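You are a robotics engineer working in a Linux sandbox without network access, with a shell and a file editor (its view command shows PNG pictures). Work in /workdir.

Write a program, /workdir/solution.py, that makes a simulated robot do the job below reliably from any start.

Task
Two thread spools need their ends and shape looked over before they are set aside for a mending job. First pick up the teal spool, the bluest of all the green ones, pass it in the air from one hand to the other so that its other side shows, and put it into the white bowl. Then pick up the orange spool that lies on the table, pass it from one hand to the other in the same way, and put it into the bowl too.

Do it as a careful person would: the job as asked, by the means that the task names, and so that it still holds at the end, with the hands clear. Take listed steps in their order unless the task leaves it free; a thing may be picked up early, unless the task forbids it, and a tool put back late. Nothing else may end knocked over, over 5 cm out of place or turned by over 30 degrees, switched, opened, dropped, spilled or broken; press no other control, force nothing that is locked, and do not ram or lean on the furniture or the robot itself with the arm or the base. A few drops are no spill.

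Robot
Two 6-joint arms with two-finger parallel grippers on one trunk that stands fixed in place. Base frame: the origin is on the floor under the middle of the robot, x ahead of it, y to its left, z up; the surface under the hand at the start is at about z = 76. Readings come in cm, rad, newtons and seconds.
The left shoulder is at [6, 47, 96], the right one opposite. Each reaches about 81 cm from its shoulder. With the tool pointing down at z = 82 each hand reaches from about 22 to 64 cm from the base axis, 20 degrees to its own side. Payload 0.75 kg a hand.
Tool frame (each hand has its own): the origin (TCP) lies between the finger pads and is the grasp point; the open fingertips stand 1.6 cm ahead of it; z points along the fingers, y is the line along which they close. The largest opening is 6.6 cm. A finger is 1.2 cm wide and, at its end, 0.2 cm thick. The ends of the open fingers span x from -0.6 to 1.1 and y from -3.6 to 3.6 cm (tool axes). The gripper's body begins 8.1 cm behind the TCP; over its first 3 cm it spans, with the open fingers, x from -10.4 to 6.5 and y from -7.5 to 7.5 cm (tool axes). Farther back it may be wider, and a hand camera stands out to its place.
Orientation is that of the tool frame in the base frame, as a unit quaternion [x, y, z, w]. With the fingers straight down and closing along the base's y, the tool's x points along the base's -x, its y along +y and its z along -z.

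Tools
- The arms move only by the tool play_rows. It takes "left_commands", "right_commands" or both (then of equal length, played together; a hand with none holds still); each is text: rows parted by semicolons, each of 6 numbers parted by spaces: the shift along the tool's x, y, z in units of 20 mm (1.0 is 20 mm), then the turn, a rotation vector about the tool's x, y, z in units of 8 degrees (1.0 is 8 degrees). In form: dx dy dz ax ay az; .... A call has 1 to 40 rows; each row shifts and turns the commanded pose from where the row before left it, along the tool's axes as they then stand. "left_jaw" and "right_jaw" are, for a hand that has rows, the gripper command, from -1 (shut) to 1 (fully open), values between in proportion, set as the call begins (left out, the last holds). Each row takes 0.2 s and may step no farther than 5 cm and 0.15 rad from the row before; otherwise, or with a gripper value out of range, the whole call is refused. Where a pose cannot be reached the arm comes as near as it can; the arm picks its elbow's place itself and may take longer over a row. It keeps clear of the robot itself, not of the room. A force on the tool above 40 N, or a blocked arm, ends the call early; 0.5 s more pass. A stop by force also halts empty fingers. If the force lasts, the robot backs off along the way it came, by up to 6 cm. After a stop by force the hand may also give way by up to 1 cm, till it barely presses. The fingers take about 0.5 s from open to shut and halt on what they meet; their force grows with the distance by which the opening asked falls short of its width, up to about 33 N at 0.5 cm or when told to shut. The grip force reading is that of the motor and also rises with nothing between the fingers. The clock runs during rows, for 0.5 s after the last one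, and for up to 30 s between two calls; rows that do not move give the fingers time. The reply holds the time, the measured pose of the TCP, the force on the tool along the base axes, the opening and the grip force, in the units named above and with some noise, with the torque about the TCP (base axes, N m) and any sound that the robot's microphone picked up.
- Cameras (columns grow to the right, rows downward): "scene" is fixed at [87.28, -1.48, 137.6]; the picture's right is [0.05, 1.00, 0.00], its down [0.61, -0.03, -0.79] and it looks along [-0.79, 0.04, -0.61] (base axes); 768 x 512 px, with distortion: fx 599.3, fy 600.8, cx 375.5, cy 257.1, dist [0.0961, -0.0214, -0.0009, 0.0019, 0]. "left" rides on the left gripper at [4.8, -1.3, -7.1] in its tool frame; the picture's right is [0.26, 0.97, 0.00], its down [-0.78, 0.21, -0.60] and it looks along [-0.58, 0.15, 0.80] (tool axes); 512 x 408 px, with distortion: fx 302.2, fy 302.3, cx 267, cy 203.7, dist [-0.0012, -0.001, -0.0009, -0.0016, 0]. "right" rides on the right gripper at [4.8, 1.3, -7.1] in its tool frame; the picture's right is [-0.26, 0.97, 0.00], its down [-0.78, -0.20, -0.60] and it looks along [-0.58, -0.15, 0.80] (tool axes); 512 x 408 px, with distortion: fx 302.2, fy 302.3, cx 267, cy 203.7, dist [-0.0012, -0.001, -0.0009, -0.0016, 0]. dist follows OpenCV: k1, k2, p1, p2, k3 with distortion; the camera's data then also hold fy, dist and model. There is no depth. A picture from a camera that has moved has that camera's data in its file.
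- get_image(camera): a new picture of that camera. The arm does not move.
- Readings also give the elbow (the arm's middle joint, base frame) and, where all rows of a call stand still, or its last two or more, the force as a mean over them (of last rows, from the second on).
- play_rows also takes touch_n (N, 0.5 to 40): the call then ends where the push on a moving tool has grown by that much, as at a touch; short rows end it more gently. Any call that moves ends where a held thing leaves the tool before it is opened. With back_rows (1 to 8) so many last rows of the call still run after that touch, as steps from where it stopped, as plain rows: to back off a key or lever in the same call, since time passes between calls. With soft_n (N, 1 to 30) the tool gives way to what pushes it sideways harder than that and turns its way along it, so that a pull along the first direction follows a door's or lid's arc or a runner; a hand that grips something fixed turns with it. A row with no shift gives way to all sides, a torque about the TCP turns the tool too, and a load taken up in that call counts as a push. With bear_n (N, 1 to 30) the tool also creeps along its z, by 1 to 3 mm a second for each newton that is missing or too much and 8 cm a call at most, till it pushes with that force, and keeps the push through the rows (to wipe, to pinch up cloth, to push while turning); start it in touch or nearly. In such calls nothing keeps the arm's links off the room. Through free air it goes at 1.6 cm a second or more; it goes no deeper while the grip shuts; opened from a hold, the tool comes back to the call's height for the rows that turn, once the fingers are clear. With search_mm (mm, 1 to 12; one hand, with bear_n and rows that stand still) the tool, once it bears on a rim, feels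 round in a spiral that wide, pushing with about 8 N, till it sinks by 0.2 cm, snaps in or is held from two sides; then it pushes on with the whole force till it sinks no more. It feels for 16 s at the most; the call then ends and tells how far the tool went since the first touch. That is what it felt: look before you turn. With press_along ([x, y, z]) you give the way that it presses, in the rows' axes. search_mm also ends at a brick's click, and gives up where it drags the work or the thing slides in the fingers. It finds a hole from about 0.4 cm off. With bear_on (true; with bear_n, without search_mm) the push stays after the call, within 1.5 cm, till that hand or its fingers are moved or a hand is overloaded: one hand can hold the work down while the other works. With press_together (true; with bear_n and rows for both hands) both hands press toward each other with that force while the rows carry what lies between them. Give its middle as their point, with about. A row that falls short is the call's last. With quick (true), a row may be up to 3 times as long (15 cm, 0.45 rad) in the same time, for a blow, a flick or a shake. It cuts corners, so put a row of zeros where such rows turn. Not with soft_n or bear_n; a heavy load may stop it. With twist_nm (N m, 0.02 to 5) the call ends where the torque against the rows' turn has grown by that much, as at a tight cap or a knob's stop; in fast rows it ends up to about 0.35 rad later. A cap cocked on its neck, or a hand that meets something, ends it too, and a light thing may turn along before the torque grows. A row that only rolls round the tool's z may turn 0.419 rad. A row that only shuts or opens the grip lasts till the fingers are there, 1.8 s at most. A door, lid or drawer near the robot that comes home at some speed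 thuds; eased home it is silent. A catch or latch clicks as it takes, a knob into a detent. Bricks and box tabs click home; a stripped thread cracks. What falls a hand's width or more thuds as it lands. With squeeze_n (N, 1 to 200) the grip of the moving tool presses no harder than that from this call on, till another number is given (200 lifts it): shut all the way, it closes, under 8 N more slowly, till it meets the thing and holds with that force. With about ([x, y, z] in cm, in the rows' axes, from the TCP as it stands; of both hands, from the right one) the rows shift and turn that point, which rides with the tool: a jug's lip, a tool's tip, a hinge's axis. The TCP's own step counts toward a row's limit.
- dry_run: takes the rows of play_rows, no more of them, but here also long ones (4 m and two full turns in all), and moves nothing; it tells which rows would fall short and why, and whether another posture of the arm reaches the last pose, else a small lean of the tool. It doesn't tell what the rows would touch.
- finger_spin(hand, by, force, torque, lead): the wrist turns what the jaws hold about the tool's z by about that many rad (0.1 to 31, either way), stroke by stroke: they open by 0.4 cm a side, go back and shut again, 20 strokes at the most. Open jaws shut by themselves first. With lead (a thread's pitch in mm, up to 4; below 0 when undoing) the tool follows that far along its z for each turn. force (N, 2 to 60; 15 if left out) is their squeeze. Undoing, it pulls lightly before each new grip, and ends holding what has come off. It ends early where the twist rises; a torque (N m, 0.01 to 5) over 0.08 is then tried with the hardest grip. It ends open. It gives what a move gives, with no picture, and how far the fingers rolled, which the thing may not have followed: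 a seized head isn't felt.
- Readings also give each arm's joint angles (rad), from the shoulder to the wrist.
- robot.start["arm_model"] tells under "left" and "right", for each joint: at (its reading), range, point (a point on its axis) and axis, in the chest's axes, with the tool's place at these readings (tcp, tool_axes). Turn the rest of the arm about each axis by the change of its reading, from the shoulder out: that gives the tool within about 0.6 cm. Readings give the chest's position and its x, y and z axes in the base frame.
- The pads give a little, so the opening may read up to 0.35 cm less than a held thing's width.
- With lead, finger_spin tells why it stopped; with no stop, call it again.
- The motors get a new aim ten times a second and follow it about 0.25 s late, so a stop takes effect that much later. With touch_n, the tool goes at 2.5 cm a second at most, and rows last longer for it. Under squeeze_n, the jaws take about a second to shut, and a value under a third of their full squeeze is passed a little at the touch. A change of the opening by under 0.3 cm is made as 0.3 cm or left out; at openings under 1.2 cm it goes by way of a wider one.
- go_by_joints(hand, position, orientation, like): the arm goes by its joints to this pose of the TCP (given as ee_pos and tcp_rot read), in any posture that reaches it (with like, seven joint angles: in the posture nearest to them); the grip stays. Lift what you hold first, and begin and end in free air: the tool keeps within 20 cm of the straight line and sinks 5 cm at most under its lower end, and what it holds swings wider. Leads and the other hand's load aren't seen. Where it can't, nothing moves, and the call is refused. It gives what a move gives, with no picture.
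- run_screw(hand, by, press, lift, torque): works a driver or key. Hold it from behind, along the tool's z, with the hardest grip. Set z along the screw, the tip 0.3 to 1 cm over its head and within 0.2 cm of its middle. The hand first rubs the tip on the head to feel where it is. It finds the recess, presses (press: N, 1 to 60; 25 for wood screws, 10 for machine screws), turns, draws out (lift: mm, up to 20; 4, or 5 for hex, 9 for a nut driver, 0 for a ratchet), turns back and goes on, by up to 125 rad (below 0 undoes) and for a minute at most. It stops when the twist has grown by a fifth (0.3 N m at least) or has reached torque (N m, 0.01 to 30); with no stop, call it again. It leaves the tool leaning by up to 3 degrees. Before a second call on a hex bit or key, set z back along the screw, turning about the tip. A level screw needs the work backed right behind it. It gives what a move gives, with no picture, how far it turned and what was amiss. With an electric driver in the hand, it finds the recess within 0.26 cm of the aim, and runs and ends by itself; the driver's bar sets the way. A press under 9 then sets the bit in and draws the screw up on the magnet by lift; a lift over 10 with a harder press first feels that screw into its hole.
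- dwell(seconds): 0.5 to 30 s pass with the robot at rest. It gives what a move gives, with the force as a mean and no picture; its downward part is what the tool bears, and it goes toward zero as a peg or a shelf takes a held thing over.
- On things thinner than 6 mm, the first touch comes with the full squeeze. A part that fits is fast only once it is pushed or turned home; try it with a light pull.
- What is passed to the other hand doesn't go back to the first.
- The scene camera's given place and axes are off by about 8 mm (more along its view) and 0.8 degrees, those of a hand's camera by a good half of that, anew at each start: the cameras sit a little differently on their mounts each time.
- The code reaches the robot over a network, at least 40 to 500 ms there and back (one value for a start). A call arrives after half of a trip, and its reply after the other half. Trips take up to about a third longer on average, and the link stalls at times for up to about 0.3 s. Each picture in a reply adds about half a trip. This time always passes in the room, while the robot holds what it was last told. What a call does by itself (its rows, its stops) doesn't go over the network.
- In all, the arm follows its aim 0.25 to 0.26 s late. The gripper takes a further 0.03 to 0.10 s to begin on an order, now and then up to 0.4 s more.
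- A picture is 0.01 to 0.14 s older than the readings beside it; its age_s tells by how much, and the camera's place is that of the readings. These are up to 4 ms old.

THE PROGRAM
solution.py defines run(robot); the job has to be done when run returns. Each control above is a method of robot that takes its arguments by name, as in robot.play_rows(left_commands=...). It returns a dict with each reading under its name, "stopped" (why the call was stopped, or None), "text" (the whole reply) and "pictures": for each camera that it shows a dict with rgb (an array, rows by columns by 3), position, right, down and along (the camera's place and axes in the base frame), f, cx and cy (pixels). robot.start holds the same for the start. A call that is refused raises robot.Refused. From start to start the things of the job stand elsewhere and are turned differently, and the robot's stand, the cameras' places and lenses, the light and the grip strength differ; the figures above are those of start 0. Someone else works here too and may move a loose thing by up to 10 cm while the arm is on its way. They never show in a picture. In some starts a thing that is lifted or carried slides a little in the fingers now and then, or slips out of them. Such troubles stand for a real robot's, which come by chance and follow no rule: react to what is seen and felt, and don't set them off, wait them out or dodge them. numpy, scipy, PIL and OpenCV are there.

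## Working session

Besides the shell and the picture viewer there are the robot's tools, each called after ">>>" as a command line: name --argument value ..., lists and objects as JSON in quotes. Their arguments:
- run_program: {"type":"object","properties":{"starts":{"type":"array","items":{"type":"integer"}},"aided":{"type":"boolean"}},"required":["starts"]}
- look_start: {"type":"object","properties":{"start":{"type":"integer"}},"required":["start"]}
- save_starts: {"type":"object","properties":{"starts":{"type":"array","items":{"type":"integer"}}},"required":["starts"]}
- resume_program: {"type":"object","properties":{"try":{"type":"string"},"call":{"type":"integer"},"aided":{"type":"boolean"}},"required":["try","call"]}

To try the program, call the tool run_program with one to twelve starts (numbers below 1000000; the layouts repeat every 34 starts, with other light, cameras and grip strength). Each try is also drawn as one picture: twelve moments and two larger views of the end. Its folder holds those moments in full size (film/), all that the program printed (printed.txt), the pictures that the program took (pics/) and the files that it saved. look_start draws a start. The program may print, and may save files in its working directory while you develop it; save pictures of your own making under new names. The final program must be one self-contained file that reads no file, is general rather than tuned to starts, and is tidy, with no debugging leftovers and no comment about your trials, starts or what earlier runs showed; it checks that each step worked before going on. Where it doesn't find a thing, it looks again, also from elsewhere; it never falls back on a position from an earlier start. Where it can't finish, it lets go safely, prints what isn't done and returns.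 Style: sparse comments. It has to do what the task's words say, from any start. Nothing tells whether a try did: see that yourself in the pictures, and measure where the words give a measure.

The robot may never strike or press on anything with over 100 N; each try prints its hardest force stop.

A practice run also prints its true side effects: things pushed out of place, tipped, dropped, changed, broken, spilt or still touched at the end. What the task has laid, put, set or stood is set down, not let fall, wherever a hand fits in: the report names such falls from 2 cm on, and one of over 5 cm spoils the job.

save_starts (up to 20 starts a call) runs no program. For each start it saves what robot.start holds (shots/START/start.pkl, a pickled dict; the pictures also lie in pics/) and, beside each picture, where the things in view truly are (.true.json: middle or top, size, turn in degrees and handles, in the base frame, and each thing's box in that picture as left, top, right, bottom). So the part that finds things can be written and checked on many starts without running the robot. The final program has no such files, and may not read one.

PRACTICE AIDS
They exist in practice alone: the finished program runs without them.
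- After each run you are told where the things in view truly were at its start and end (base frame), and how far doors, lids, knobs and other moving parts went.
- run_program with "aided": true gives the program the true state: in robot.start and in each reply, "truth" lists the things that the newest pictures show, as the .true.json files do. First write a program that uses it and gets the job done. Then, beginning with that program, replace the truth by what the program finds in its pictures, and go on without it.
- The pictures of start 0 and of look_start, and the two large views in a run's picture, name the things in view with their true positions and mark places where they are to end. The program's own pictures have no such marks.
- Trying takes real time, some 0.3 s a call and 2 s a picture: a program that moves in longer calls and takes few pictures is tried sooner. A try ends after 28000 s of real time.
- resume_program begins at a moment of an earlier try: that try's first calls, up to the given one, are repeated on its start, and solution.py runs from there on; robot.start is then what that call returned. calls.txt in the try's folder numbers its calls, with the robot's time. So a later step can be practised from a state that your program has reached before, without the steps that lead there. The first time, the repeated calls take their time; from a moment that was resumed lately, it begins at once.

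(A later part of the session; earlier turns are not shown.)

```bash
cd /workdir; cat src/e_plan.py src/z_dev.py
```

```text
# ---------------------------------------------------------------- planning

def hand_points(opening):
    """Points on the outside of the fingers and of the gripper's body, in the tool frame."""
    fingers = [(x, side * (opening / 2 + 0.3 + 0.42 * back), 1.6 - back)
               for back in (0, 0.7, 1.4, 2.1, 2.8, 3.5, 4.2, 5, 6, 7.5) for side in (-1, 1)
               for x in (-0.09 - 0.36 * back, 0.87 + 0.21 * back)]
    body = [(x, side * y, z) for side in (-1, 1) for x, y, z in (
        (-10.4, 3.5, -8.1), (-6.5, 3.5, -8.1), (-2.5, 7.5, -8.1), (2.5, 7.5, -8.1), (6.5, 2.5, -7), (6.5, 0, -7))]
    return np.array(fingers + body)


def swept_points(spool, opening):
    """Points in the space that the fingertips pass through beside the spool, in the tool frame."""
    return np.array([(x, side * y, 1.6 - back) for back in (0.3, 1.0, 1.7) for side in (-1, 1)
                     for x in (-0.7, -0.2, 0.3, 0.8, 1.3)
                     for y in np.linspace(spool.radius + 0.3, opening / 2 + 0.6 + 0.2 * back, 5)])


def ground(points, bowl, contents, margin, give=0.0, hollow=True):
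    """Height of what lies under each point, with the bowl's wall thickened by margin and spools thinned by give."""
    near_robot = points[..., 0] < BASE_PLATE_X
    points = points - bowl
    radius = np.hypot(points[..., 0], points[..., 1])
    wall = np.interp(radius + margin, *BOWL_PROFILE) if hollow else BOWL_HEIGHT
    height = wall * (radius < BOWL_RADIUS + margin) - BOWL_HEIGHT
    for spool, sight in contents.items():
        local = (points - sight.centre) @ frame(sight.axis * [1, 1, 0], UP)
        along, aside = np.abs(local[..., 0]), np.abs(local[..., 1]) + give
        girth = np.where(along < spool.half, spool.radius, 0.7 * (along < CORE_HALF))
        top = sight.centre[2] + np.sqrt(np.maximum(girth ** 2 - aside ** 2, 0))
        height = np.where(aside < girth, np.maximum(height, top), height)
    return np.where(near_robot, BASE_PLATE_Z, bowl[2] + height)


def lean(roll, pitch):
    """Turn of the tool in degrees; a positive pitch leans the hand over the end that it holds."""
    return turn(np.radians([0, -pitch, 0])) @ turn(np.radians([roll, 0, 0]))


def grip_pose(sight, approach, grip):
    axes = frame(sight.axis, approach) @ grip.lean
    return sight.centre + grip.offset * sight.axis - axes @ [PAD_X, 0, grip.depth], axes


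def plan_pick(hand, spool, sight, bowl, contents, tried, clutter=None):
    """The best way to take a lying spool by one end: (cost, sight with its axis toward that end, grip)."""
    bowl = np.r_[bowl[:2], RIM_Z]
    inside = np.linalg.norm((sight.centre - bowl)[:2]) < BOWL_RADIUS
    level = TABLE_Z + spool.radius + BOWL_PROFILE[1][0] * inside
    line_of_sight = np.linspace(hand.mount[0], [1.5, 0, 0.5], 8)
    tried = [(old, grip) for old, grip in tried if np.linalg.norm((old.centre - sight.centre)[:2]) < 4.5]
    options = []
    for way, room in itertools.product((1, -1), (2.4, 1.3, 0.8)):
        turned, opening = sight._replace(axis=way * sight.axis), 2 * spool.radius + room
        outline, swept = np.vstack([hand_points(opening), line_of_sight]), swept_points(spool, opening)
        doubt = 2 / room + sum(0.7 + 1.5 * (old.axis @ turned.axis > 0) + (grip.opening == opening) for old, grip in tried)
        for pitch, roll in itertools.product(range(-30, 50, 5), range(-20, 25, 5)):
            grip = Grip(lean(roll, pitch), 1.4, 1.9 - spool.radius, opening)
            position, axes = grip_pose(turned, -UP, grip)
            strain = hand.strain(position + np.array([0 * UP, LIFT * UP, axes @ HOVER]), axes).max()
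            if strain > 3:
                continue
            body = position + outline @ axes.T + (level - sight.centre[2]) * UP
            overlap = np.max(ground(body, bowl, contents, 0.5 if inside else 0.9, hollow=inside) + 0.15 - body[:, 2])
            rise = np.clip(overlap, 0, 0.5)
            cost = (doubt + strain + max(pitch, -2 * pitch) / 25 + abs(roll) / 15 + 2 * rise
                    + 3 * np.clip(overlap - rise, 0, 3) + 0.2 * np.linalg.norm(turn_between(hand.pose[1], axes)))
            if clutter:
                cost += 30 * clutter(position + swept @ axes.T)
            options.append((cost, turned, grip._replace(depth=grip.depth + rise)))
    for cost, turned, grip in sorted(options, key=lambda option: option[0]):
        if hand.posture(grip_pose(turned, -UP, grip)) is not None:
            return cost, turned, grip
    return np.inf, None, None


def plan_meeting(giver, held, place):
    """The giver's pose at the hand-over, the spool's axis toward its free end, and the taker's way in.

    Both arms share the spool's slant in the fingers; a steep one is taken up by pointing them downward.
    """
    slant = np.arcsin(-held.axis[2])
    setting = turn([0, np.pi / 2 * (slant > 0.95), 0]) @ turn(-giver.outward * (slant + np.radians(TAKER_LEAN)) / 2 * UP)
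    axis, approach = setting[:, 0], giver.outward * setting[:, 1]
    axes = frame(-axis, -approach) @ frame(held.axis, UP).T
    return (place - axes @ held.centre, axes), axis, approach


def plan_release(hand, spool, held, bowl, contents, axes=None):
    """The tool's pose that brings the held spool lowest in the bowl with the fingers free to open."""
    angles = np.linspace(0, 2 * np.pi, 12, endpoint=False)
    ring = np.column_stack([np.cos(angles), np.sin(angles)]) @ across(held.axis)
    fingers = hand_points(2 * spool.radius + RELEASE_GAP) - held.centre
    points = np.vstack([fingers] + [0.6 * ring[::3] + end * CORE_HALF * held.axis for end in (-1, 1)]
                       + [spool.radius * ring + along * held.axis
                          for along in np.linspace(-1, 1, 5) * (spool.half - SPOOL_EDGE / 2)])
    # The held spool may nudge the other one aside, but the fingers have to stay clear of it.
    give = np.where(np.arange(len(points)) < len(fingers), -0.1, SPOOL_GIVE)
    if axes is None:
        step, attitudes = 0.4, [turn(np.radians([0, 0, yaw])) @ DOWNWARD @ lean(roll, pitch) for yaw, roll, pitch in
                                itertools.product(range(0, 360, 15), range(-24, 25, 8), range(-20, 31, 10))]
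    else:
        step, attitudes = 0.15, [axes]
    ticks = np.arange(-3.6, 3.7, step)
    spots = bowl + np.array([(x, y, 0) for x in ticks for y in ticks if np.hypot(x, y) < 3.7])
    options = []
    for axes in attitudes:
        aside = unit(np.cross(UP, axes @ held.axis))
        if contents:
            # Side by side, a second spool can't come to rest on top of the first.
            askew = max(abs(aside @ sight.axis) for sight in contents.values())
            placing = 6 * askew ** 2 + 0.15 * np.abs((spots - bowl) @ np.cross(aside, UP))
        else:
            askew = 0
            wanted = bowl + 1.1 * aside * np.sign(aside[1] * hand.outward)
            placing = 0.6 * np.linalg.norm(spots - wanted, axis=1) + 0.5 * (1 - abs(aside[1]))
        if askew > 0.5 and len(attitudes) > 1:
            continue
        body = points @ axes.T
        heights = np.max(ground(spots[:, None] + body, bowl, contents, 0.3, give) - body[:, 2], axis=1)
        positions = np.column_stack([spots[:, :2], heights + RELEASE_HEIGHT]) - axes @ held.centre
        cost = (heights + placing + 0.8 * np.arccos(np.clip(-axes[2, 2], -1, 1)) + 0.2 * axes[0, 0]
                + np.maximum(hand.strain(positions + 6 * UP, axes), hand.strain(bowl + axes @ OVERLOOK, axes)))
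        options.append((cost.min(), (positions[cost.argmin()], axes)))
    for cost, pose in sorted(options, key=lambda option: option[0])[:40]:
        places = (pose[0], np.r_[pose[0][:2], bowl[2] + 4], bowl + pose[1] @ OVERLOOK)
        if all(hand.posture((place, pose[1])) is not None for place in places):
            return pose
    raise Failure(f"the {hand.side} hand can't reach into the bowl")




# ---- development only
import pickle, time
np.set_printoptions(precision=2, suppress=True, linewidth=200)
_state = {"log": [], "calls": 0, "file": None, "t": 0}


def note(*a):
    f = _state["file"]
    if f:
        print("[%d t=%.0f]" % (_state["calls"], _state["t"]), *a, file=f, flush=True)


def snap(hand):
    hand.look()


SLIPS = {(31.31, 16.55, 110.7, 33.86, -10.42, 104.05): ('pick', 't', 1, 0.9), (30.87, 17.47, 110.79, 33.05, -12.63, 102.7): ('pass_over', 't', 1, 0.6), (38.12, 17.12, 99.68, 33.77, -10.63, 104.67): ('pass_over', 'o', 1, 1.0), (32.52, 14.02, 103.47, 32.49, -13.99, 102.02): ('put', 't', 1, 0.3), (28.65, 4.64, 107.44, 31.73, -15.86, 108.31): ('put', 'o', 1, 0.6), (36.36, 20.68, 99.73, 34.8, -6.47, 99.51): ('put', 'o', 2, 0.3), (32.72, 13.48, 99.7, 33.22, -12.28, 101.75): ('pass_over', 't', 1, 1.0), (34.7, 23.5, 107.99, 33.98, -9.81, 101.68): ('put', 't', 1, 0.75)}


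def _slip(f, kw):
    import sys
    plan = _state.get("slip")
    side = "left" if "left_commands" in kw else "right"
    rows = kw[side + "_commands"].split(";")
    fr, ctx, hand = sys._getframe(), {}, None
    while fr:
        ctx[fr.f_code.co_name] = fr.f_locals
        fr = fr.f_back
    if plan and len(rows) > 1 and plan[0] in ctx and ctx[plan[0]]["spool"].name[0] == plan[1] and ctx["send"]["self"].shut:
        _state["n"] = _state.get("n", 0) + 1
        if _state["n"] == plan[2]:
            _state["slip"] = None
            f(**{side + "_commands": ";".join(rows[:max(1, int(len(rows) * plan[3]))])})
            f(**{side + "_commands": "0 0 0 0 0 0", side + "_jaw": 2 * (2 * ctx[plan[0]]["spool"].radius + 0.7) / 6.6 - 1})
            r = f(**{side + "_commands": "0 0 0 0 0 0", side + "_jaw": -1})
            return dict(r, stopped="emulated slip")
    return f(**kw)


class _Spy:
    def __init__(self, robot):
        self._r = robot
        self.start, self.Refused = robot.start, robot.Refused

    def __getattr__(self, name):
        f = getattr(self._r, name)

        def call(**kw):
            r = _slip(f, kw) if name == "play_rows" else f(**kw)
            _state["calls"] += 1
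            _state["t"] = r.get("time_s", _state["t"])
            _state["log"].append(dict(r, _call=name, _args=kw))
            if r.get("stopped"):
                note("STOP", r["stopped"])
            for line in r["text"].split("\n"):
                if "sound" in line or "heard" in line:
                    note("SOUND", line)
            if "truth" in r and name == "get_image":
                note("   truth", kw["camera"], [(t["name"][:6], t["centre"]) for t in r["truth"] if t["name"] in ("thread spool", "damping bowl")])
            return r
        return call


_run = run
_print = print


def print(*a, **k):
    _print(*a, **k)
    if "file" not in k:
        note("PRINT", *a)


def run(robot):
    _state["file"] = open("notes.txt", "w")
    _state["log"].append(robot.start)
    _state["slip"] = next((v for k, v in SLIPS.items() if np.allclose(k, robot.start["left_ee_pos"] + robot.start["right_ee_pos"], atol=0.1)), None)
    note("slip plan", _state["slip"])
    try:
        _run(_Spy(robot))
    finally:
        note("END")
        pickle.dump(_state["log"], open("log.pkl", "wb"))
```

```bash
cd /workdir; grep -v truth runs/018_start105/notes.txt | cut -c1-200 | tail -70; ls runs/018_start105
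```

```text
[46 t=78] bowl score 0.71 share 1.00 scale 0.94
[46 t=78] bowl seen [31.48 11.09 79.93]
[46 t=78] in bowl teal spool (array([-0.79,  0.22, -1.5 ]), array([ 0.97,  0.24, -0.05]), 154)
[47 t=78] bowl score 0.76 share 1.00 scale 0.94
[47 t=78] bowl from afar [32.64  9.83 81.  ]
[48 t=78] search Sight(centre=array([44.72, 10.66, 76.68]), axis=array([0.87, 0.48, 0.07]), hue=26.453372955322266)
[48 t=78] plans []
[48 t=78] plans [('left', 2.06), ('right', 5.38)]
[51 t=83] hover left Sight(centre=array([44.29, 11.59, 77.17]), axis=array([ 0.87,  0.49, -0.06]), hue=25.387062072753906)
[51 t=83] grip [0. 0. 0.] 0.47 5.26 [-0.87 -0.49  0.06] cost 0.86
[54 t=87] station [0.5, 0, -4.2] miss [ 0.11 -0.18 -0.17] centre [44.47 11.25 77.36] axis [1.   0.   0.01] hue 24
[56 t=90] station [0, 0, 0] miss [-0.08 -0.38 -0.16] centre [44.65 11.2  77.42] axis [ 1.   -0.   -0.01] hue 21
[59 t=94] in hand left [-1.22 -0.06  0.37] [1.   0.06 0.02] 2.67
[61 t=99] in hand left [-1.17 -0.07  0.32] [ 1.    0.05 -0.01] 2.67
[64 t=107] standoff Sight(centre=array([41.19, -0.63, 92.81]), axis=array([ 0.98, -0.2 ,  0.03]), hue=21.17131996154785)
[66 t=110] station [0.6, 0, -4.5] miss [-0.03 -0.4   0.22] centre [41.26 -0.29 92.8 ] axis [ 0.98  0.   -0.18] hue 21
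[68 t=113] station [0, 0, 0] miss [0.05 0.05 0.16] centre [41.23 -0.18 92.77] axis [ 0.99 -0.01 -0.11] hue 20
[69 t=114] both 2.67 2.73
[73 t=122] in hand right [-1.04  0.03  0.7 ] [ 1.   -0.02 -0.07] 2.73
[75 t=136] STOP emulated slip
[76 t=136] PRINT orange spool: the right hand was stopped (emulated slip)
[77 t=136] bowl score 0.68 share 0.91 scale 0.96
[77 t=136] bowl from afar [32.64  9.58 81.  ]
[78 t=136] search Sight(centre=array([31.3 ,  6.42, 79.16]), axis=array([0.51, 0.86, 0.02]), hue=25.441144943237305)
[78 t=136] plans [('right', 11.4)]
[81 t=142] hover right Sight(centre=array([32.33,  5.68, 80.47]), axis=array([ 0.84, -0.54,  0.03]), hue=21.00061798095703)
[81 t=142] grip [14.99  4.97 -0.65] 0.97 5.26 [ 0.84 -0.54  0.03] cost 7.45
[85 t=150] PRINT orange spool: it isn't where it was
[87 t=153] bowl score 0.73 share 0.91 scale 0.96
[87 t=153] bowl from afar [32.64  9.58 81.  ]
[88 t=153] search Sight(centre=array([31.19,  6.41, 79.06]), axis=array([0.51, 0.86, 0.02]), hue=25.840789794921875)
[88 t=153] plans [('right', 12.7)]
[91 t=159] hover right Sight(centre=array([32.55,  5.65, 80.92]), axis=array([-0.23,  0.96, -0.14]), hue=24.73367691040039)
[91 t=159] grip [20.  0.  0.] 0.97 4.16 [ 0.23 -0.96  0.14] cost 13.77
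[95 t=170] station [0.5, 0, -4.2] miss [ 0.85 -1.25  1.33] centre [33.17  5.77 79.97] axis [ 0.84 -0.49  0.23] hue 21
[97 t=175] PRINT orange spool: it isn't where it was
[99 t=178] bowl score 0.71 share 0.91 scale 0.96
[99 t=178] bowl from afar [32.64  9.58 81.  ]
[100 t=178] search Sight(centre=array([31.23,  6.42, 79.09]), axis=array([0.51, 0.86, 0.02]), hue=25.902332305908203)
[100 t=178] plans [('right', 13.57)]
[101 t=181] PRINT orange spool: the right hand can't reach there
[102 t=181] bowl score 0.72 share 0.91 scale 0.96
[102 t=181] bowl from afar [32.64  9.58 81.  ]
[103 t=181] search Sight(centre=array([31.21,  6.42, 79.07]), axis=array([0.51, 0.86, 0.02]), hue=25.899396896362305)
[103 t=181] plans [('right', 16.68)]
[106 t=187] hover right Sight(centre=array([32.53,  5.66, 80.93]), axis=array([-0.23,  0.96, -0.14]), hue=24.746074676513672)
[106 t=187] grip [-9.94 14.96  1.31] 0.97 5.26 [-0.23  0.96 -0.14] cost 16.91
[111 t=203] station [0.5, 0, -4.2] miss [ 0.02 -0.07 -0.13] centre [32.42  5.84 80.96] axis [ 0.97 -0.02  0.22] hue 22
[113 t=206] station [0, 0, 0] miss [0.05 0.14 0.18] centre [32.49  5.83 80.69] axis [0.97 0.01 0.25] hue 22
[116 t=210] in hand right [-1.01  0.17  0.57] [-0.55  0.17 -0.82] 2.9
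[118 t=217] in hand right [-1.01  0.14  0.59] [ 0.71 -0.13  0.7 ] 2.87
[118 t=217] bowl score 0.59 share 0.78 scale 0.94
[118 t=217] bowl seen [31.01  8.94 80.29]
[118 t=217] in bowl teal spool (array([-0.45,  0.4 , -2.1 ]), array([ 0.96,  0.27, -0.  ]), 154)
[120 t=223] in hand right [-1.01  0.14  0.58] [ 0.7  -0.13  0.71] 2.87
[120 t=223] bowl score 0.54 share 0.63 scale 0.95
[120 t=223] bowl seen [31.67  8.56 80.41]
[120 t=223] in bowl teal spool None
[120 t=223] release at [ 0.45 -1.8  -0.33] x [ 0.98 -0.    0.17] z [ 0.17  0.28 -0.95]
[123 t=229] lower 1.0 [ 0.02 -0.04 -0.07]
[124 t=230] lower 0.5 [-0.01 -0.05 -0.05]
[125 t=232] lower 0.0 [ 0.09 -0.02  0.13]
[126 t=232] bowl score 0.48 share 0.63 scale 1.00
[126 t=232] bowl seen [31.77  8.6  81.  ]
[130 t=237] came free by 0.191 3.48
[134 t=243] bowl score 0.81 share 0.94 scale 1.00
[134 t=243] bowl seen [31.81  8.22 81.  ]
[134 t=243] in bowl teal spool (array([-0.57,  1.2 , -3.25]), array([-0.97, -0.24, -0.06]), 154)
[134 t=243] in bowl orange spool (array([ 0.28, -2.16, -2.48]), array([-0.96, -0.28,  0.05]), 24)
[135 t=250] END
calls.txt
film
film.png
log.pkl
notes.txt
pics
printed.txt
solution.py
```

```bash
cd /workdir/dev; cat t_pics.py t_ov.py; python3 t_pics.py 018_start105:78,81,85,95,97,134; grep truth ../runs/018_start105/notes.txt | sed -n '18,40p' | cut -c1-260
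```

```text
from common import *
ims=[]
for spec in sys.argv[1:]:
    run,idx=spec.split(':'); idx=[int(x) for x in idx.split(',')]
    for i,c,v,tp,last,r in runviews(run):
        if i in idx:
            im=cv2.resize(np.clip(255*(bgr(v)/255.)**0.7,0,255).astype(np.uint8),(400,319),interpolation=cv2.INTER_AREA)
            cv2.putText(im,f'{run} {i} {c}',(4,16),0,0.5,(0,255,255),2); ims.append(im)
while len(ims)%4: ims.append(ims[0]*0)
cv2.imwrite('m.png',np.vstack([np.hstack(ims[i:i+4]) for i in range(0,len(ims),4)]))
# overlay of spool fits on hand pictures: run, spool, indices...
from common import *
run=sys.argv[1]; sp=getattr(S,sys.argv[2]); idx=[int(x) for x in sys.argv[3:]]
ims=[]
for i,c,v,tp,last,r in runviews(run):
    if i not in idx: continue
    im=bgr(v); p,R=tp
    im=np.clip(255*(im/255.)**0.7,0,255).astype(np.uint8)
    best=None
    for d in (10,14,20):
        for blob,hue in S.colour_blobs(v,sp,d,1):
            o=S.blob_outline(v,blob); st=v.position+d*v.rays(np.argwhere(blob).mean(0)[::-1])[0]
            f=S.fit_spool(v,sp,o,st,R[:,0],8,1)
            if best is None or f[0]<best[0][0]: best=(f,o)
    if best:
        f,o=best; draw_spool(im,v,sp,f[1],f[2])
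        for q in o: cv2.circle(im,(int(round(q[0])),int(round(q[1]))),1,(255,0,255),-1)
        print(i,c,'cost %.1f'%f[0],(f[1]-p)@R,f[2]@R,'share %.2f'%f[3])
    cv2.putText(im,f'{i} {c}',(4,16),0,0.6,(0,255,255),2); ims.append(im)
while len(ims)%3: ims.append(ims[0]*0)
cv2.imwrite('m.png',np.vstack([np.hstack(ims[i:i+3]) for i in range(0,len(ims),3)]))
[47 t=78]    truth scene [('thread', [30.9, 10.2, 78.5]), ('dampin', [31.2, 9.5, 78.6]), ('thread', [44.5, 10.5, 77.4])]
[48 t=78]    truth scene [('thread', [30.9, 10.2, 78.5]), ('dampin', [31.2, 9.5, 78.6]), ('thread', [44.5, 10.5, 77.4])]
[51 t=83]    truth left [('thread', [30.9, 10.2, 78.5]), ('dampin', [31.2, 9.5, 78.6]), ('thread', [44.5, 10.5, 77.4])]
[54 t=87]    truth left [('thread', [30.9, 10.2, 78.5]), ('dampin', [31.2, 9.5, 78.6]), ('thread', [44.5, 10.5, 77.4])]
[56 t=90]    truth left [('thread', [30.9, 10.2, 78.5]), ('dampin', [31.2, 9.5, 78.6]), ('thread', [44.5, 10.5, 77.4])]
[59 t=94]    truth left [('thread', [30.9, 10.2, 78.5]), ('dampin', [31.2, 9.5, 78.6]), ('thread', [44.6, 10.8, 86.3])]
[61 t=99]    truth left [('thread', [30.9, 10.2, 78.5]), ('dampin', [31.2, 9.5, 78.6]), ('thread', [40.8, -0.1, 91.7])]
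[64 t=107]    truth right [('thread', [30.9, 10.2, 78.5]), ('dampin', [31.2, 9.5, 78.6]), ('thread', [40.8, -0.1, 91.8])]
[66 t=110]    truth right [('thread', [30.9, 10.2, 78.5]), ('dampin', [31.2, 9.5, 78.6]), ('thread', [40.7, -0.1, 91.9])]
[68 t=113]    truth right [('thread', [30.9, 10.2, 78.5]), ('dampin', [31.2, 9.5, 78.6]), ('thread', [40.7, -0.1, 91.9])]
[73 t=122]    truth right [('thread', [30.9, 10.2, 78.5]), ('dampin', [31.2, 9.5, 78.6]), ('thread', [40.8, 0.0, 91.9])]
[77 t=136]    truth scene [('thread', [30.9, 10.3, 78.5]), ('dampin', [31.2, 9.5, 78.6]), ('thread', [32.1, 6.5, 81.0])]
[78 t=136]    truth scene [('thread', [30.9, 10.3, 78.5]), ('dampin', [31.2, 9.5, 78.6]), ('thread', [32.1, 6.5, 81.0])]
[81 t=142]    truth right [('thread', [30.9, 10.3, 78.5]), ('dampin', [31.2, 9.5, 78.6]), ('thread', [32.1, 6.5, 81.0])]
[85 t=150]    truth right [('thread', [30.9, 10.3, 78.5]), ('dampin', [31.2, 9.5, 78.6]), ('thread', [32.1, 6.5, 81.0])]
[87 t=153]    truth scene [('thread', [30.9, 10.3, 78.5]), ('dampin', [31.2, 9.5, 78.6]), ('thread', [32.1, 6.5, 81.0])]
[88 t=153]    truth scene [('thread', [30.9, 10.3, 78.5]), ('dampin', [31.2, 9.5, 78.6]), ('thread', [32.1, 6.5, 81.0])]
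[91 t=159]    truth right [('thread', [30.9, 10.3, 78.5]), ('dampin', [31.2, 9.5, 78.6]), ('thread', [32.1, 6.5, 81.0])]
[95 t=170]    truth right [('thread', [30.9, 10.3, 78.5]), ('dampin', [31.2, 9.5, 78.6]), ('thread', [32.1, 6.5, 81.0])]
[97 t=175]    truth right [('thread', [30.9, 10.3, 78.5]), ('dampin', [31.2, 9.5, 78.6]), ('thread', [32.1, 6.5, 81.0])]
[99 t=178]    truth scene [('thread', [30.9, 10.3, 78.5]), ('dampin', [31.2, 9.5, 78.6]), ('thread', [32.1, 6.5, 81.0])]
[100 t=178]    truth scene [('thread', [30.9, 10.3, 78.5]), ('dampin', [31.2, 9.5, 78.6]), ('thread', [32.1, 6.5, 81.0])]
[102 t=181]    truth scene [('thread', [30.9, 10.3, 78.5]), ('dampin', [31.2, 9.5, 78.6]), ('thread', [32.1, 6.5, 81.0])]
```

View /workdir/dev/m.png

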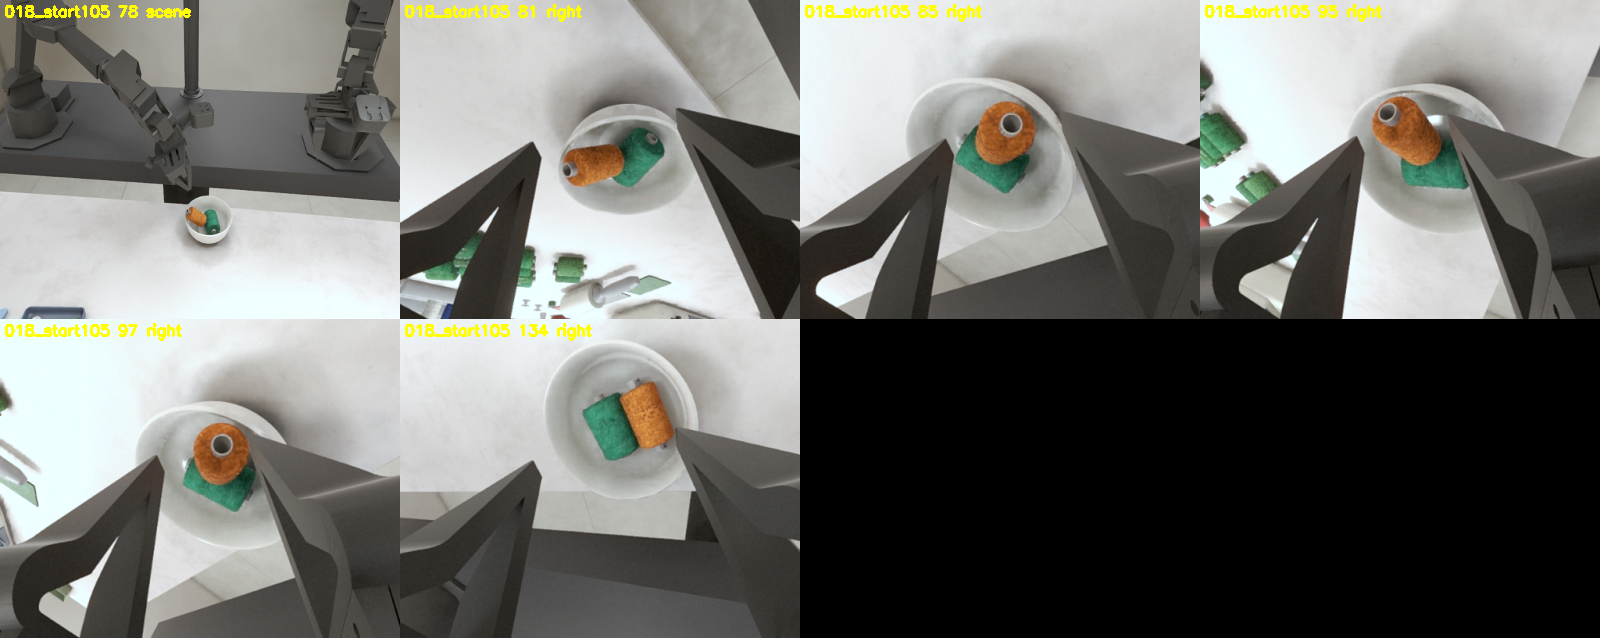

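```bash
cd /workdir; grep -v truth runs/018_start101/notes.txt | cut -c1-180 | grep -v "bowl score" | head -60; grep truth runs/018_start101/notes.txt | cut -c1-200 | awk '{k=$0; sub(/^.*truth [a-z]+ /,"",k); if (k!=p) print; p=k}' | head -40
```

```text
[0 t=0] slip plan ('pass_over', 't', 1, 0.6)
[1 t=0] bowl from afar [35.49 12.47 81.  ]
[2 t=0] search Sight(centre=array([48.08, -7.25, 78.  ]), axis=array([ 0.87,  0.49, -0.  ]), hue=158.58724975585938)
[2 t=0] plans []
[2 t=0] plans [('right', 1.32)]
[6 t=8] hover right Sight(centre=array([49.31, -7.85, 77.98]), axis=array([ 0.85,  0.52, -0.01]), hue=158.69215393066406)
[6 t=8] grip [  0. -10.   0.] 0.1499999999999999 5.9 [-0.85 -0.52  0.01] cost 1.31
[9 t=13] station [0.5, 0, -4.2] miss [ 0.11 -0.24  0.05] centre [49.35 -8.08 78.02] axis [ 0.99  0.   -0.17] hue 159
[11 t=16] station [0, 0, 0] miss [ 0.09 -0.    0.09] centre [49.38 -8.14 77.95] axis [ 0.99 -0.   -0.15] hue 159
[14 t=20] in hand right [-0.92  0.01  0.42] [ 0.99 -0.01 -0.17] 3.34
[15 t=27] STOP emulated slip
[16 t=28] PRINT teal spool: the right hand was stopped (emulated slip)
[18 t=31] bowl from afar [35.49 12.47 81.  ]
[19 t=31] search Sight(centre=array([44.99,  3.51, 77.47]), axis=array([ 0.45, -0.89,  0.01]), hue=159.84103393554688)
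[19 t=31] plans []
[19 t=31] plans [('left', 2.99), ('right', 3.78)]
[23 t=42] hover left Sight(centre=array([46.86,  2.83, 76.94]), axis=array([ 0.44, -0.9 , -0.06]), hue=158.2305908203125)
[23 t=42] grip [  0. -15.   0.] 0.1499999999999999 5.9 [-0.44  0.9   0.06] cost 1.64
[26 t=47] station [0.5, 0, -4.2] miss [-0.27  0.03 -0.52] centre [46.98  2.66 77.19] axis [ 0.97  0.   -0.26] hue 156
[28 t=51] station [0, 0, 0] miss [-0.08  0.05 -0.  ] centre [47.05  2.57 77.28] axis [ 0.97  0.   -0.25] hue 156
[31 t=56] in hand left [-1.21  0.04  0.53] [ 0.97  0.02 -0.22] 3.27
[33 t=62] in hand left [-1.17  0.01  0.49] [ 0.98  0.02 -0.22] 3.27
[36 t=71] standoff Sight(centre=array([45.07, -0.07, 92.98]), axis=array([ 0.95, -0.33, -0.01]), hue=155.0496368408203)
[38 t=74] station [0.6, 0, -4.5] miss [ 0.05 -0.74  0.16] centre [44.87  0.03 93.2 ] axis [ 0.99 -0.01 -0.12] hue 155
[40 t=78] station [0, 0, 0] miss [ 0.03 -0.12  0.07] centre [44.79  0.2  93.33] axis [ 0.99  0.   -0.12] hue 155
[41 t=80] both 3.27 3.42
[45 t=88] in hand right [-1.29  0.01  0.61] [ 1.    0.   -0.08] 3.42
[48 t=103] in hand right [-1.3   0.01  0.64] [ 1.   -0.01 -0.07] 3.42
[48 t=103] bowl seen [38.02 16.52 81.94]
[50 t=112] in hand right [-1.36 -0.    0.8 ] [ 1.   -0.01 -0.  ] 3.42
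[50 t=112] bowl seen [37.76 16.37 81.67]
[50 t=112] release at [ 0.3  -1.05  1.37] x [-0.84 -0.22 -0.5 ] z [ 0.34  0.51 -0.79]
[53 t=120] lower 1.0 [-0.26 -0.04 -0.35]
[54 t=122] lower 0.5 [-0.16 -0.1  -0.38]
[55 t=125] lower 0.0 [ 0.07 -0.01 -0.07]
[56 t=125] bowl seen [37.73 16.44 81.53]
[60 t=134] came free by 0.068 4.12
[64 t=141] bowl seen [37.56 16.21 81.83]
[64 t=141] in bowl teal spool (array([ 0.27,  0.91, -2.63]), array([ 0.98,  0.21, -0.03]), 157)
[65 t=141] bowl from afar [36.6  17.74 81.  ]
[66 t=141] search Sight(centre=array([47.12,  9.67, 77.05]), axis=array([0.95, 0.3 , 0.02]), hue=25.166444778442383)
[66 t=141] plans []
[66 t=141] plans [('left', 3.21), ('right', 4.34)]
[70 t=153] hover left Sight(centre=array([49.28,  8.97, 76.77]), axis=array([ 0.94,  0.32, -0.04]), hue=25.84589385986328)
[70 t=153] grip [ 0. -5.  0.] 0.47 5.26 [-0.94 -0.32  0.04] cost 1.56
[73 t=160] station [0.5, 0, -4.2] miss [ 0.18 -0.06 -0.02] centre [49.25  8.79 76.95] axis [ 1.   -0.01 -0.09] hue 25
[75 t=164] station [0, 0, 0] miss [ 0.12 -0.04  0.05] centre [49.26  8.71 76.99] axis [ 1.    0.01 -0.07] hue 21
[78 t=169] in hand left [-0.97  0.03  0.6 ] [ 1.    0.02 -0.06] 2.64
[80 t=175] in hand left [-0.9   0.01  0.57] [ 1.    0.02 -0.07] 2.66
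[83 t=183] standoff Sight(centre=array([45.98,  0.25, 92.55]), axis=array([ 0.97, -0.24,  0.  ]), hue=20.512508392333984)
[85 t=187] station [0.6, 0, -4.5] miss [-0.08 -0.54  0.12] centre [45.69  0.35 92.71] axis [ 0.99 -0.   -0.14] hue 20
[87 t=190] station [0, 0, 0] miss [-0.18  0.03  0.2 ] centre [45.62  0.42 92.84] axis [ 0.99 -0.   -0.11] hue 20
[88 t=192] both 2.64 2.75
[92 t=200] in hand right [-1.58  0.03  0.68] [ 0.99 -0.   -0.1 ] 2.75
[94 t=209] in hand right [-1.62  0.02  0.75] [ 1.   -0.01 -0.09] 2.75
[94 t=209] bowl seen [37.55 16.27 81.75]
[94 t=209] in bowl teal spool None
[96 t=214] in hand right [-1.64  0.03  0.74] [ 0.99  0.   -0.1 ] 2.75
[96 t=214] bowl seen [37.65 16.28 81.69]
[96 t=214] in bowl teal spool (array([ 0.27,  0.82, -2.58]), array([ 0.98,  0.2 , -0.03]), 157)
[1 t=0]    truth scene [('thread', [49.6, -8.4, 77.8]), ('dampin', [37.2, 10.9, 78.6]), ('thread', [49.5, 5.5, 77.4])]
[14 t=20]    truth right [('thread', [49.5, -8.4, 86.3]), ('dampin', [37.2, 10.9, 78.6]), ('thread', [49.5, 5.5, 77.4])]
[18 t=31]    truth scene [('thread', [46.8, 2.1, 77.8]), ('dampin', [37.2, 10.9, 78.6]), ('thread', [49.0, 8.2, 77.4])]
[26 t=47]    truth left [('thread', [46.8, 2.1, 77.8]), ('dampin', [38.1, 16.2, 78.6]), ('thread', [49.0, 8.2, 77.4])]
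[31 t=56]    truth left [('thread', [46.6, 2.1, 85.8]), ('dampin', [38.1, 16.2, 78.6]), ('thread', [49.0, 8.2, 77.4])]
[33 t=62]    truth left [('thread', [44.6, 0.4, 92.9]), ('dampin', [38.1, 16.2, 78.6]), ('thread', [49.0, 8.2, 77.4])]
[36 t=71]    truth right [('thread', [44.5, 0.4, 93.1]), ('dampin', [38.1, 16.2, 78.6]), ('thread', [49.0, 8.2, 77.4])]
[38 t=74]    truth right [('thread', [44.5, 0.4, 93.2]), ('dampin', [38.1, 16.2, 78.6]), ('thread', [49.0, 8.2, 77.4])]
[45 t=88]    truth right [('thread', [44.5, 0.5, 93.1]), ('dampin', [38.1, 16.2, 78.6]), ('thread', [49.0, 8.2, 77.4])]
[48 t=103]    truth right [('thread', [34.2, 9.1, 87.5]), ('dampin', [38.1, 16.2, 78.6]), ('thread', [49.0, 8.2, 77.4])]
[50 t=112]    truth right [('thread', [38.7, 15.3, 85.9]), ('dampin', [38.1, 16.2, 78.6]), ('thread', [49.0, 8.2, 77.4])]
[56 t=125]    truth right [('thread', [38.3, 14.9, 82.6]), ('dampin', [38.1, 16.2, 78.6]), ('thread', [49.0, 8.2, 77.4])]
[58 t=127]    truth right [('thread', [38.3, 17.0, 78.5]), ('dampin', [38.2, 16.2, 78.6]), ('thread', [49.0, 8.2, 77.4])]
[60 t=134]    truth right [('thread', [38.3, 16.8, 78.5]), ('dampin', [38.1, 16.1, 78.6]), ('thread', [49.0, 8.2, 77.4])]
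[78 t=169]    truth left [('thread', [38.3, 16.8, 78.5]), ('dampin', [38.1, 16.1, 78.6]), ('thread', [48.8, 8.2, 85.1])]
[80 t=175]    truth left [('thread', [38.3, 16.8, 78.5]), ('dampin', [38.1, 16.1, 78.6]), ('thread', [45.5, 0.5, 92.4])]
[83 t=183]    truth right [('thread', [38.3, 16.8, 78.5]), ('dampin', [38.1, 16.1, 78.6]), ('thread', [45.4, 0.5, 92.6])]
[85 t=187]    truth right [('thread', [38.3, 16.8, 78.5]), ('dampin', [38.1, 16.1, 78.6]), ('thread', [45.4, 0.5, 92.7])]
[92 t=200]    truth right [('thread', [38.3, 16.8, 78.5]), ('dampin', [38.1, 16.1, 78.6]), ('thread', [45.4, 0.6, 92.7])]
[94 t=209]    truth right [('thread', [38.3, 16.8, 78.5]), ('dampin', [38.1, 16.1, 78.6]), ('thread', [33.6, 13.1, 86.0])]
[96 t=214]    truth right [('thread', [38.3, 16.8, 78.5]), ('dampin', [38.1, 16.1, 78.6]), ('thread', [37.6, 15.2, 84.8])]
[102 t=227]    truth right [('thread', [38.3, 16.6, 78.5]), ('dampin', [38.1, 16.1, 78.6]), ('thread', [37.9, 15.4, 82.2])]
[104 t=230]    truth right [('thread', [38.3, 16.6, 78.5]), ('dampin', [38.1, 16.1, 78.6]), ('thread', [38.8, 15.2, 81.4])]
[106 t=237]    truth right [('thread', [38.3, 16.6, 78.5]), ('dampin', [38.1, 16.0, 78.6]), ('thread', [38.8, 13.4, 79.0])]
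```

```bash
cd /workdir; for s in 102 104 107; do echo == $s; grep -v truth runs/018_start$s/notes.txt | cut -c1-170 | grep -E "PRINT|STOP|hover|grip|station \[0, 0|release|plans" ; done
```

```text
== 102
[2 t=0] plans []
[2 t=0] plans [('right', 0.94)]
[6 t=8] hover right Sight(centre=array([44.99, -8.35, 77.51]), axis=array([ 0.82,  0.57, -0.02]), hue=157.31500244140625)
[6 t=8] grip [0. 0. 0.] 0.1499999999999999 5.9 [-0.82 -0.57  0.02] cost 1.62
[11 t=17] station [0, 0, 0] miss [0.19 0.39 0.03] centre [44.46 -7.89 77.67] axis [ 1.   -0.01  0.01] hue 156
[23 t=43] station [0, 0, 0] miss [-0.02 -0.17  0.22] centre [46.06 -0.54 95.26] axis [ 0.99  0.02 -0.12] hue 155
[32 t=68] release at [ 0.    0.9  -2.05] x [-1.  0.  0.] z [ 0.  0. -1.]
[50 t=95] plans []
[50 t=95] plans [('left', 2.48), ('right', 3.1)]
[53 t=105] hover left Sight(centre=array([44.1 ,  5.53, 77.21]), axis=array([-0.84, -0.55,  0.04]), hue=24.239824295043945)
[53 t=105] grip [-5.  0.  0.] 0.6545765743561287 5.26 [ 0.84  0.55 -0.04] cost 1.73
[58 t=114] station [0, 0, 0] miss [ 0.11 -0.34  0.77] centre [44.57  5.91 77.31] axis [1.   0.   0.02] hue 21
[58 t=114] PRINT orange spool: something is in the way of the left fingers
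[61 t=117] plans []
[61 t=117] plans [('left', 4.37), ('right', 3.14)]
[65 t=130] hover right Sight(centre=array([44.69,  6.1 , 77.32]), axis=array([ 0.82,  0.57, -0.03]), hue=24.901870727539062)
[65 t=130] grip [ -9.84 -24.94  -2.18] 0.7633280094955393 4.16 [-0.82 -0.57  0.03] cost 4.30
[70 t=141] station [0, 0, 0] miss [0.03 0.22 0.22] centre [44.    6.53 77.31] axis [ 0.92  0.07 -0.39] hue 19
[74 t=154] STOP emulated slip
[75 t=156] PRINT orange spool: the right hand was stopped (emulated slip)
[78 t=158] plans []
[78 t=158] plans [('left', 3.36), ('right', 2.1)]
[81 t=167] hover right Sight(centre=array([45.7 , -0.22, 77.87]), axis=array([ 0.99,  0.11, -0.04]), hue=26.07119369506836)
[81 t=167] grip [  0. -25.   0.] 0.47 5.26 [-0.99 -0.11  0.04] cost 2.02
[86 t=176] station [0, 0, 0] miss [ 0.17  0.27 -0.03] centre [45.07  0.06 77.79] axis [ 0.92 -0.01 -0.4 ] hue 20
[98 t=204] station [0, 0, 0] miss [-0.32  0.05  0.29] centre [46.11 -0.67 95.37] axis [ 1.    0.   -0.08] hue 20
[100 t=207] station [0, 0, 0] miss [-0.11  0.14  0.03] centre [46.08 -0.69 95.44] axis [ 0.99 -0.   -0.16] hue 20
[109 t=231] release at [ 0.45 -2.55 -0.99] x [-0.94  0.    0.34] z [-0.34 -0.14 -0.93]
== 104
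[2 t=0] plans []
[2 t=0] plans [('right', 1.45)]
[6 t=10] hover right Sight(centre=array([ 45.16, -13.56,  77.6 ]), axis=array([ 0.81,  0.59, -0.01]), hue=155.58428955078125)
[6 t=10] grip [0. 0. 0.] 0.1499999999999999 5.9 [-0.81 -0.59  0.01] cost 0.85
[11 t=18] station [0, 0, 0] miss [-0.11  0.28 -0.07] centre [ 44.36 -12.87  77.55] axis [ 1.   -0.01  0.02] hue 155
[25 t=44] station [0, 0, 0] miss [-0.07  0.24  0.21] centre [42.44 -2.53 93.14] axis [ 0.99  0.01 -0.11] hue 153
[34 t=68] release at [ 0.3   0.75 -2.07] x [-0.95  0.25 -0.17] z [ 0.17 -0.04 -0.98]
[50 t=87] plans []
[50 t=87] plans [('left', 2.8), ('right', 2.33)]
[54 t=97] hover right Sight(centre=array([44.61,  1.46, 77.66]), axis=array([ 0.81,  0.59, -0.03]), hue=25.16036033630371)
[54 t=97] grip [  0. -20.   0.] 0.47 5.26 [-0.81 -0.59  0.03] cost 1.76
[59 t=104] station [0, 0, 0] miss [0.29 0.32 0.07] centre [44.05  1.57 77.36] axis [ 0.95  0.   -0.32] hue 21
[75 t=133] station [0, 0, 0] miss [-0.02  0.36  0.25] centre [42.3  -2.77 93.48] axis [ 0.99  0.   -0.12] hue 23
[81 t=151] STOP emulated slip
[82 t=152] PRINT orange spool: the left hand was stopped (emulated slip)
[85 t=154] plans [('left', 12.46)]
[88 t=160] hover left Sight(centre=array([38.23, -4.49, 76.88]), axis=array([-0.46, -0.89, -0.02]), hue=25.765382766723633)
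[88 t=160] grip [20.  0.  0.] 0.97 5.26 [-0.46 -0.89 -0.02] cost 12.41
[93 t=169] PRINT orange spool: it isn't where it was
[96 t=173] plans [('left', 14.01)]
[99 t=183] hover left Sight(centre=array([37.77, -4.18, 76.22]), axis=array([0.41, 0.9 , 0.11]), hue=21.45254898071289)
[99 t=183] grip [-20.   0.   0.] 0.97 4.16 [0.41 0.9  0.11] cost 16.56
[103 t=191] PRINT orange spool: it isn't where it was
[106 t=194] plans [('left', 16.01)]
[109 t=198] hover left Sight(centre=array([37.95, -4.26, 76.34]), axis=array([0.42, 0.9 , 0.1 ]), hue=22.75489616394043)
[109 t=198] grip [ -9.94 -14.96  -1.31] 0.97 5.26 [0.42 0.9  0.1 ] cost 16.54
[114 t=207] station [0, 0, 0] miss [-0.32  0.08 -0.17] centre [37.65 -4.76 76.89] axis [ 0.97  0.05 -0.23] hue 22
[116 t=210] station [0, 0, 0] miss [ 0.    0.13 -0.1 ] centre [37.61 -4.77 76.88] axis [ 0.97  0.04 -0.26] hue 22
[123 t=225] release at [ 1.8   1.05 -0.75] x [-0.87  0.5   0.  ] z [-0.14 -0.24 -0.96]
== 107
[2 t=0] plans []
[2 t=0] plans [('left', 6.01), ('right', 1.59)]
[6 t=6] hover right Sight(centre=array([44.49, -2.71, 78.22]), axis=array([ 0.92,  0.4 , -0.01]), hue=157.05035400390625)
[6 t=6] grip [  0. -10.   0.] 0.1499999999999999 5.9 [-0.92 -0.4   0.01] cost 1.42
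[11 t=13] station [0, 0, 0] miss [-0.09 -0.27 -0.  ] centre [44.3  -3.12 78.01] axis [ 0.99  0.   -0.15] hue 158
[25 t=37] station [0, 0, 0] miss [-0.32 -0.3  -0.05] centre [41.74  0.9  92.48] axis [ 0.99  0.   -0.12] hue 156
[27 t=38] station [0, 0, 0] miss [ 0.36 -0.14 -0.17] centre [41.74  0.87 92.51] axis [ 0.98  0.   -0.19] hue 156
[33 t=57] STOP emulated slip
[34 t=57] PRINT teal spool: the left hand was stopped (emulated slip)
[36 t=57] plans [('left', 7.62)]
[39 t=66] hover left Sight(centre=array([30.38,  6.59, 78.07]), axis=array([-0.61, -0.79, -0.  ]), hue=156.310302734375)
[39 t=66] grip [15.  0.  0.] 0.6499999999999999 4.3 [0.61 0.79 0.  ] cost 5.93
[44 t=73] station [0, 0, 0] miss [ 0.03 -0.1  -0.09] centre [30.37  7.05 78.27] axis [1.   0.01 0.02] hue 157
[51 t=87] release at [-0.    1.05 -2.12] x [-1.  0.  0.] z [ 0.    0.14 -0.99]
[67 t=104] plans []
[67 t=104] plans [('left', 1.8), ('right', 4.75)]
[70 t=110] hover left Sight(centre=array([44.51,  9.9 , 76.88]), axis=array([ 0.86,  0.51, -0.02]), hue=25.250080108642578)
[70 t=110] grip [0. 0. 0.] 0.47 5.26 [-0.86 -0.51  0.02] cost 0.85
[75 t=116] station [0, 0, 0] miss [-0.07  0.31  0.03] centre [44.37 10.3  77.23] axis [ 1.   -0.    0.03] hue 21
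[89 t=140] station [0, 0, 0] miss [-0.32  0.06  0.13] centre [42.94 -0.68 94.05] axis [ 0.99 -0.   -0.11] hue 19
[91 t=142] station [0, 0, 0] miss [ 0.13 -0.27  0.15] centre [42.98 -0.58 94.11] axis [ 0.99 -0.   -0.16] hue 19
[100 t=162] release at [-0.3  -2.1  -0.37] x [-0.95  0.25  0.17] z [-0.09  0.31 -0.95]
```

```bash
cd /workdir/dev; cat t_log.py; cat common.py; python3 t_log.py 018_start102 52 62; sed -n '/^\[53 /,/^\[61 /p' ../runs/018_start102/notes.txt | cut -c1-220; python3 t_pics.py 018_start102:53,56,58 018_start104:88,93,103,114,116
```

```text
from common import *
run=sys.argv[1]; a=int(sys.argv[2]); b=int(sys.argv[3])
L=pickle.load(open(f'/workdir/runs/{run}/log.pkl','rb'))
for i in range(a,min(b+1,len(L))):
    r=L[i]
    if r.get('_call')=='get_image': print(i,'pic',r['_args']); continue
    A=r.get('_args',{}); h='left' if any('left' in k or v=='left' for k,v in A.items() if True) else 'right'
    print(i,r.get('_call'),h,'rows',A.get(h+'_commands','').count(';')+1,'t',r['time_s'],r[h+'_ee_pos'],'q',r[h+'_joint angles'],'F',r[h+'_wrist_force'],'op',r[h+'_opening'],(r['stopped'] or '')[:60])
import sys, pickle, json, glob, time, types, os
import numpy as np, cv2
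np.set_printoptions(precision=2,suppress=True,linewidth=170)
def load(parts=None):
    src=''.join(open(f).read() for f in sorted(glob.glob('/workdir/src/[a-y]_*.py')))
    m=types.ModuleType('S'); m.note=lambda *a:None; exec(compile(src,'S','exec'),m.__dict__); return m
S=load()
def start(s): return pickle.load(open(f'/workdir/shots/{s}/start.pkl','rb'))
def truth(s):
    T=json.load(open(f'/workdir/shots/{s}/pics/000_scene.true.json'))['things']
    sp=sorted([t for t in T if t['name']=='thread spool'],key=lambda t:-t['size'][0])
    return np.array(sp[0]['centre']),np.array(sp[1]['centre']),np.array([t for t in T if 'bowl' in t['name']][0]['centre'])
def toolpose(d,h): return np.array(d[h+'_ee_pos']),S.Rotation.from_quat(d[h+'_tcp_rot']).as_matrix()
def mount(d,h):
    p,R=toolpose(d,h); pic=d['pictures'][h]; c,C=S.camera_pose(pic)
    v=S.View(pic,S.white_point(pic['rgb']),(R.T@(c-p),R.T@C))
    return S.fit_mount(v,3.3)
def yaw(a): return (np.degrees(np.arctan2(a[1],a[0]))+60)%180-60
def runviews(run):
    L=pickle.load(open(f'/workdir/runs/{run}/log.pkl','rb')); d=L[0]
    mt={h:mount(d,h) for h in ('left','right')}; W={c:S.white_point(p['rgb']) for c,p in d['pictures'].items()}
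    out=[]; last=d
    for i,r in enumerate(L):
        if 'left_ee_pos' in r: last=r
        for c,pic in r['pictures'].items():
            if c=='scene': pose=S.camera_pose(pic); tp=None
            else:
                tp=p,R=toolpose(last,c); pose=(p+R@mt[c][0],R@mt[c][1])
            out.append((i,c,S.View(pic,W[c],pose),tp,last,r))
    return out
def draw_spool(im,v,sp,c,a,col=(0,255,255)):
    h=cv2.convexHull(v.project(S.spool_points(sp,c,a)).astype(np.float32)); cv2.polylines(im,[(h*16).astype(np.int32)],True,col,1,cv2.LINE_AA,4)
def bgr(v): return np.clip(v.rgb[:,:,::-1],0,255).astype(np.uint8).copy()
52 play_rows left rows 32 t 105.0 [46.93, 5.66, 88.73] q [0.819, 0.85, 0.0, 0.813, -0.087, 1.388, -1.726] F [-7.4, 8.5, 2.2] op 6.55 
53 pic {'camera': 'left'}
54 play_rows left rows 1 t 107.1 [47.02, 5.64, 88.68] q [0.82, 0.852, 0.0, 0.813, -0.091, 1.384, -1.728] F [1.6, -0.4, 4.6] op 5.24 
55 play_rows left rows 15 t 111.0 [45.32, 6.88, 81.4] q [0.773, 0.85, 0.0, 1.061, 0.066, 1.159, -1.812] F [10.1, -9.1, 3.9] op 5.24 
56 pic {'camera': 'left'}
57 play_rows left rows 7 t 114.0 [45.44, 6.26, 78.78] q [0.81, 0.89, 0.0, 1.077, -0.03, 1.075, -1.712] F [3.5, -3.1, 5.4] op 5.24 
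58 pic {'camera': 'left'}
59 play_rows left rows 9 t 117.4 [44.41, 6.86, 85.91] q [0.817, 0.764, 0.0, 1.066, -0.028, 1.234, -1.709] F [-1.9, 2.1, -10.4] op 5.24 
60 pic {'camera': 'scene'}
61 pic {'camera': 'scene'}
62 play_rows left rows 29 t 125.6 [30.72, 35.82, 98.43] q [0.417, -0.271, 0.0, 2.115, 0.01, 1.272, 0.417] F [12.6, -6.0, 1.7] op 5.24 
[53 t=105]    truth left [('thread', [33.0, 4.0, 78.5]), ('dampin', [32.9, 3.1, 78.6]), ('thread', [44.5, 5.5, 77.4])]
[53 t=105] hover left Sight(centre=array([44.1 ,  5.53, 77.21]), axis=array([-0.84, -0.55,  0.04]), hue=24.239824295043945)
[53 t=105] grip [-5.  0.  0.] 0.6545765743561287 5.26 [ 0.84  0.55 -0.04] cost 1.73
[56 t=111]    truth left [('thread', [33.0, 4.0, 78.5]), ('dampin', [32.9, 3.1, 78.6]), ('thread', [44.5, 5.5, 77.4])]
[56 t=111] station [0.5, 0, -4.2] miss [ 0.03  0.1  -0.9 ] centre [44.51  5.77 77.41] axis [ 1.   -0.02 -0.09] hue 22
[58 t=114]    truth left [('thread', [33.0, 4.0, 78.5]), ('dampin', [32.9, 3.1, 78.6]), ('thread', [44.5, 5.5, 77.4])]
[58 t=114] station [0, 0, 0] miss [ 0.11 -0.34  0.77] centre [44.57  5.91 77.31] axis [1.   0.   0.02] hue 21
[58 t=114] PRINT orange spool: something is in the way of the left fingers
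[60 t=117]    truth scene [('thread', [33.0, 4.0, 78.5]), ('dampin', [32.9, 3.1, 78.6]), ('thread', [44.5, 5.5, 77.4])]
[60 t=117] bowl score 0.84 share 0.98 scale 1.00
[60 t=117] bowl from afar [33.92  1.45 81.  ]
[61 t=117]    truth scene [('thread', [33.0, 4.0, 78.5]), ('dampin', [32.9, 3.1, 78.6]), ('thread', [44.5, 5.5, 77.4])]
```

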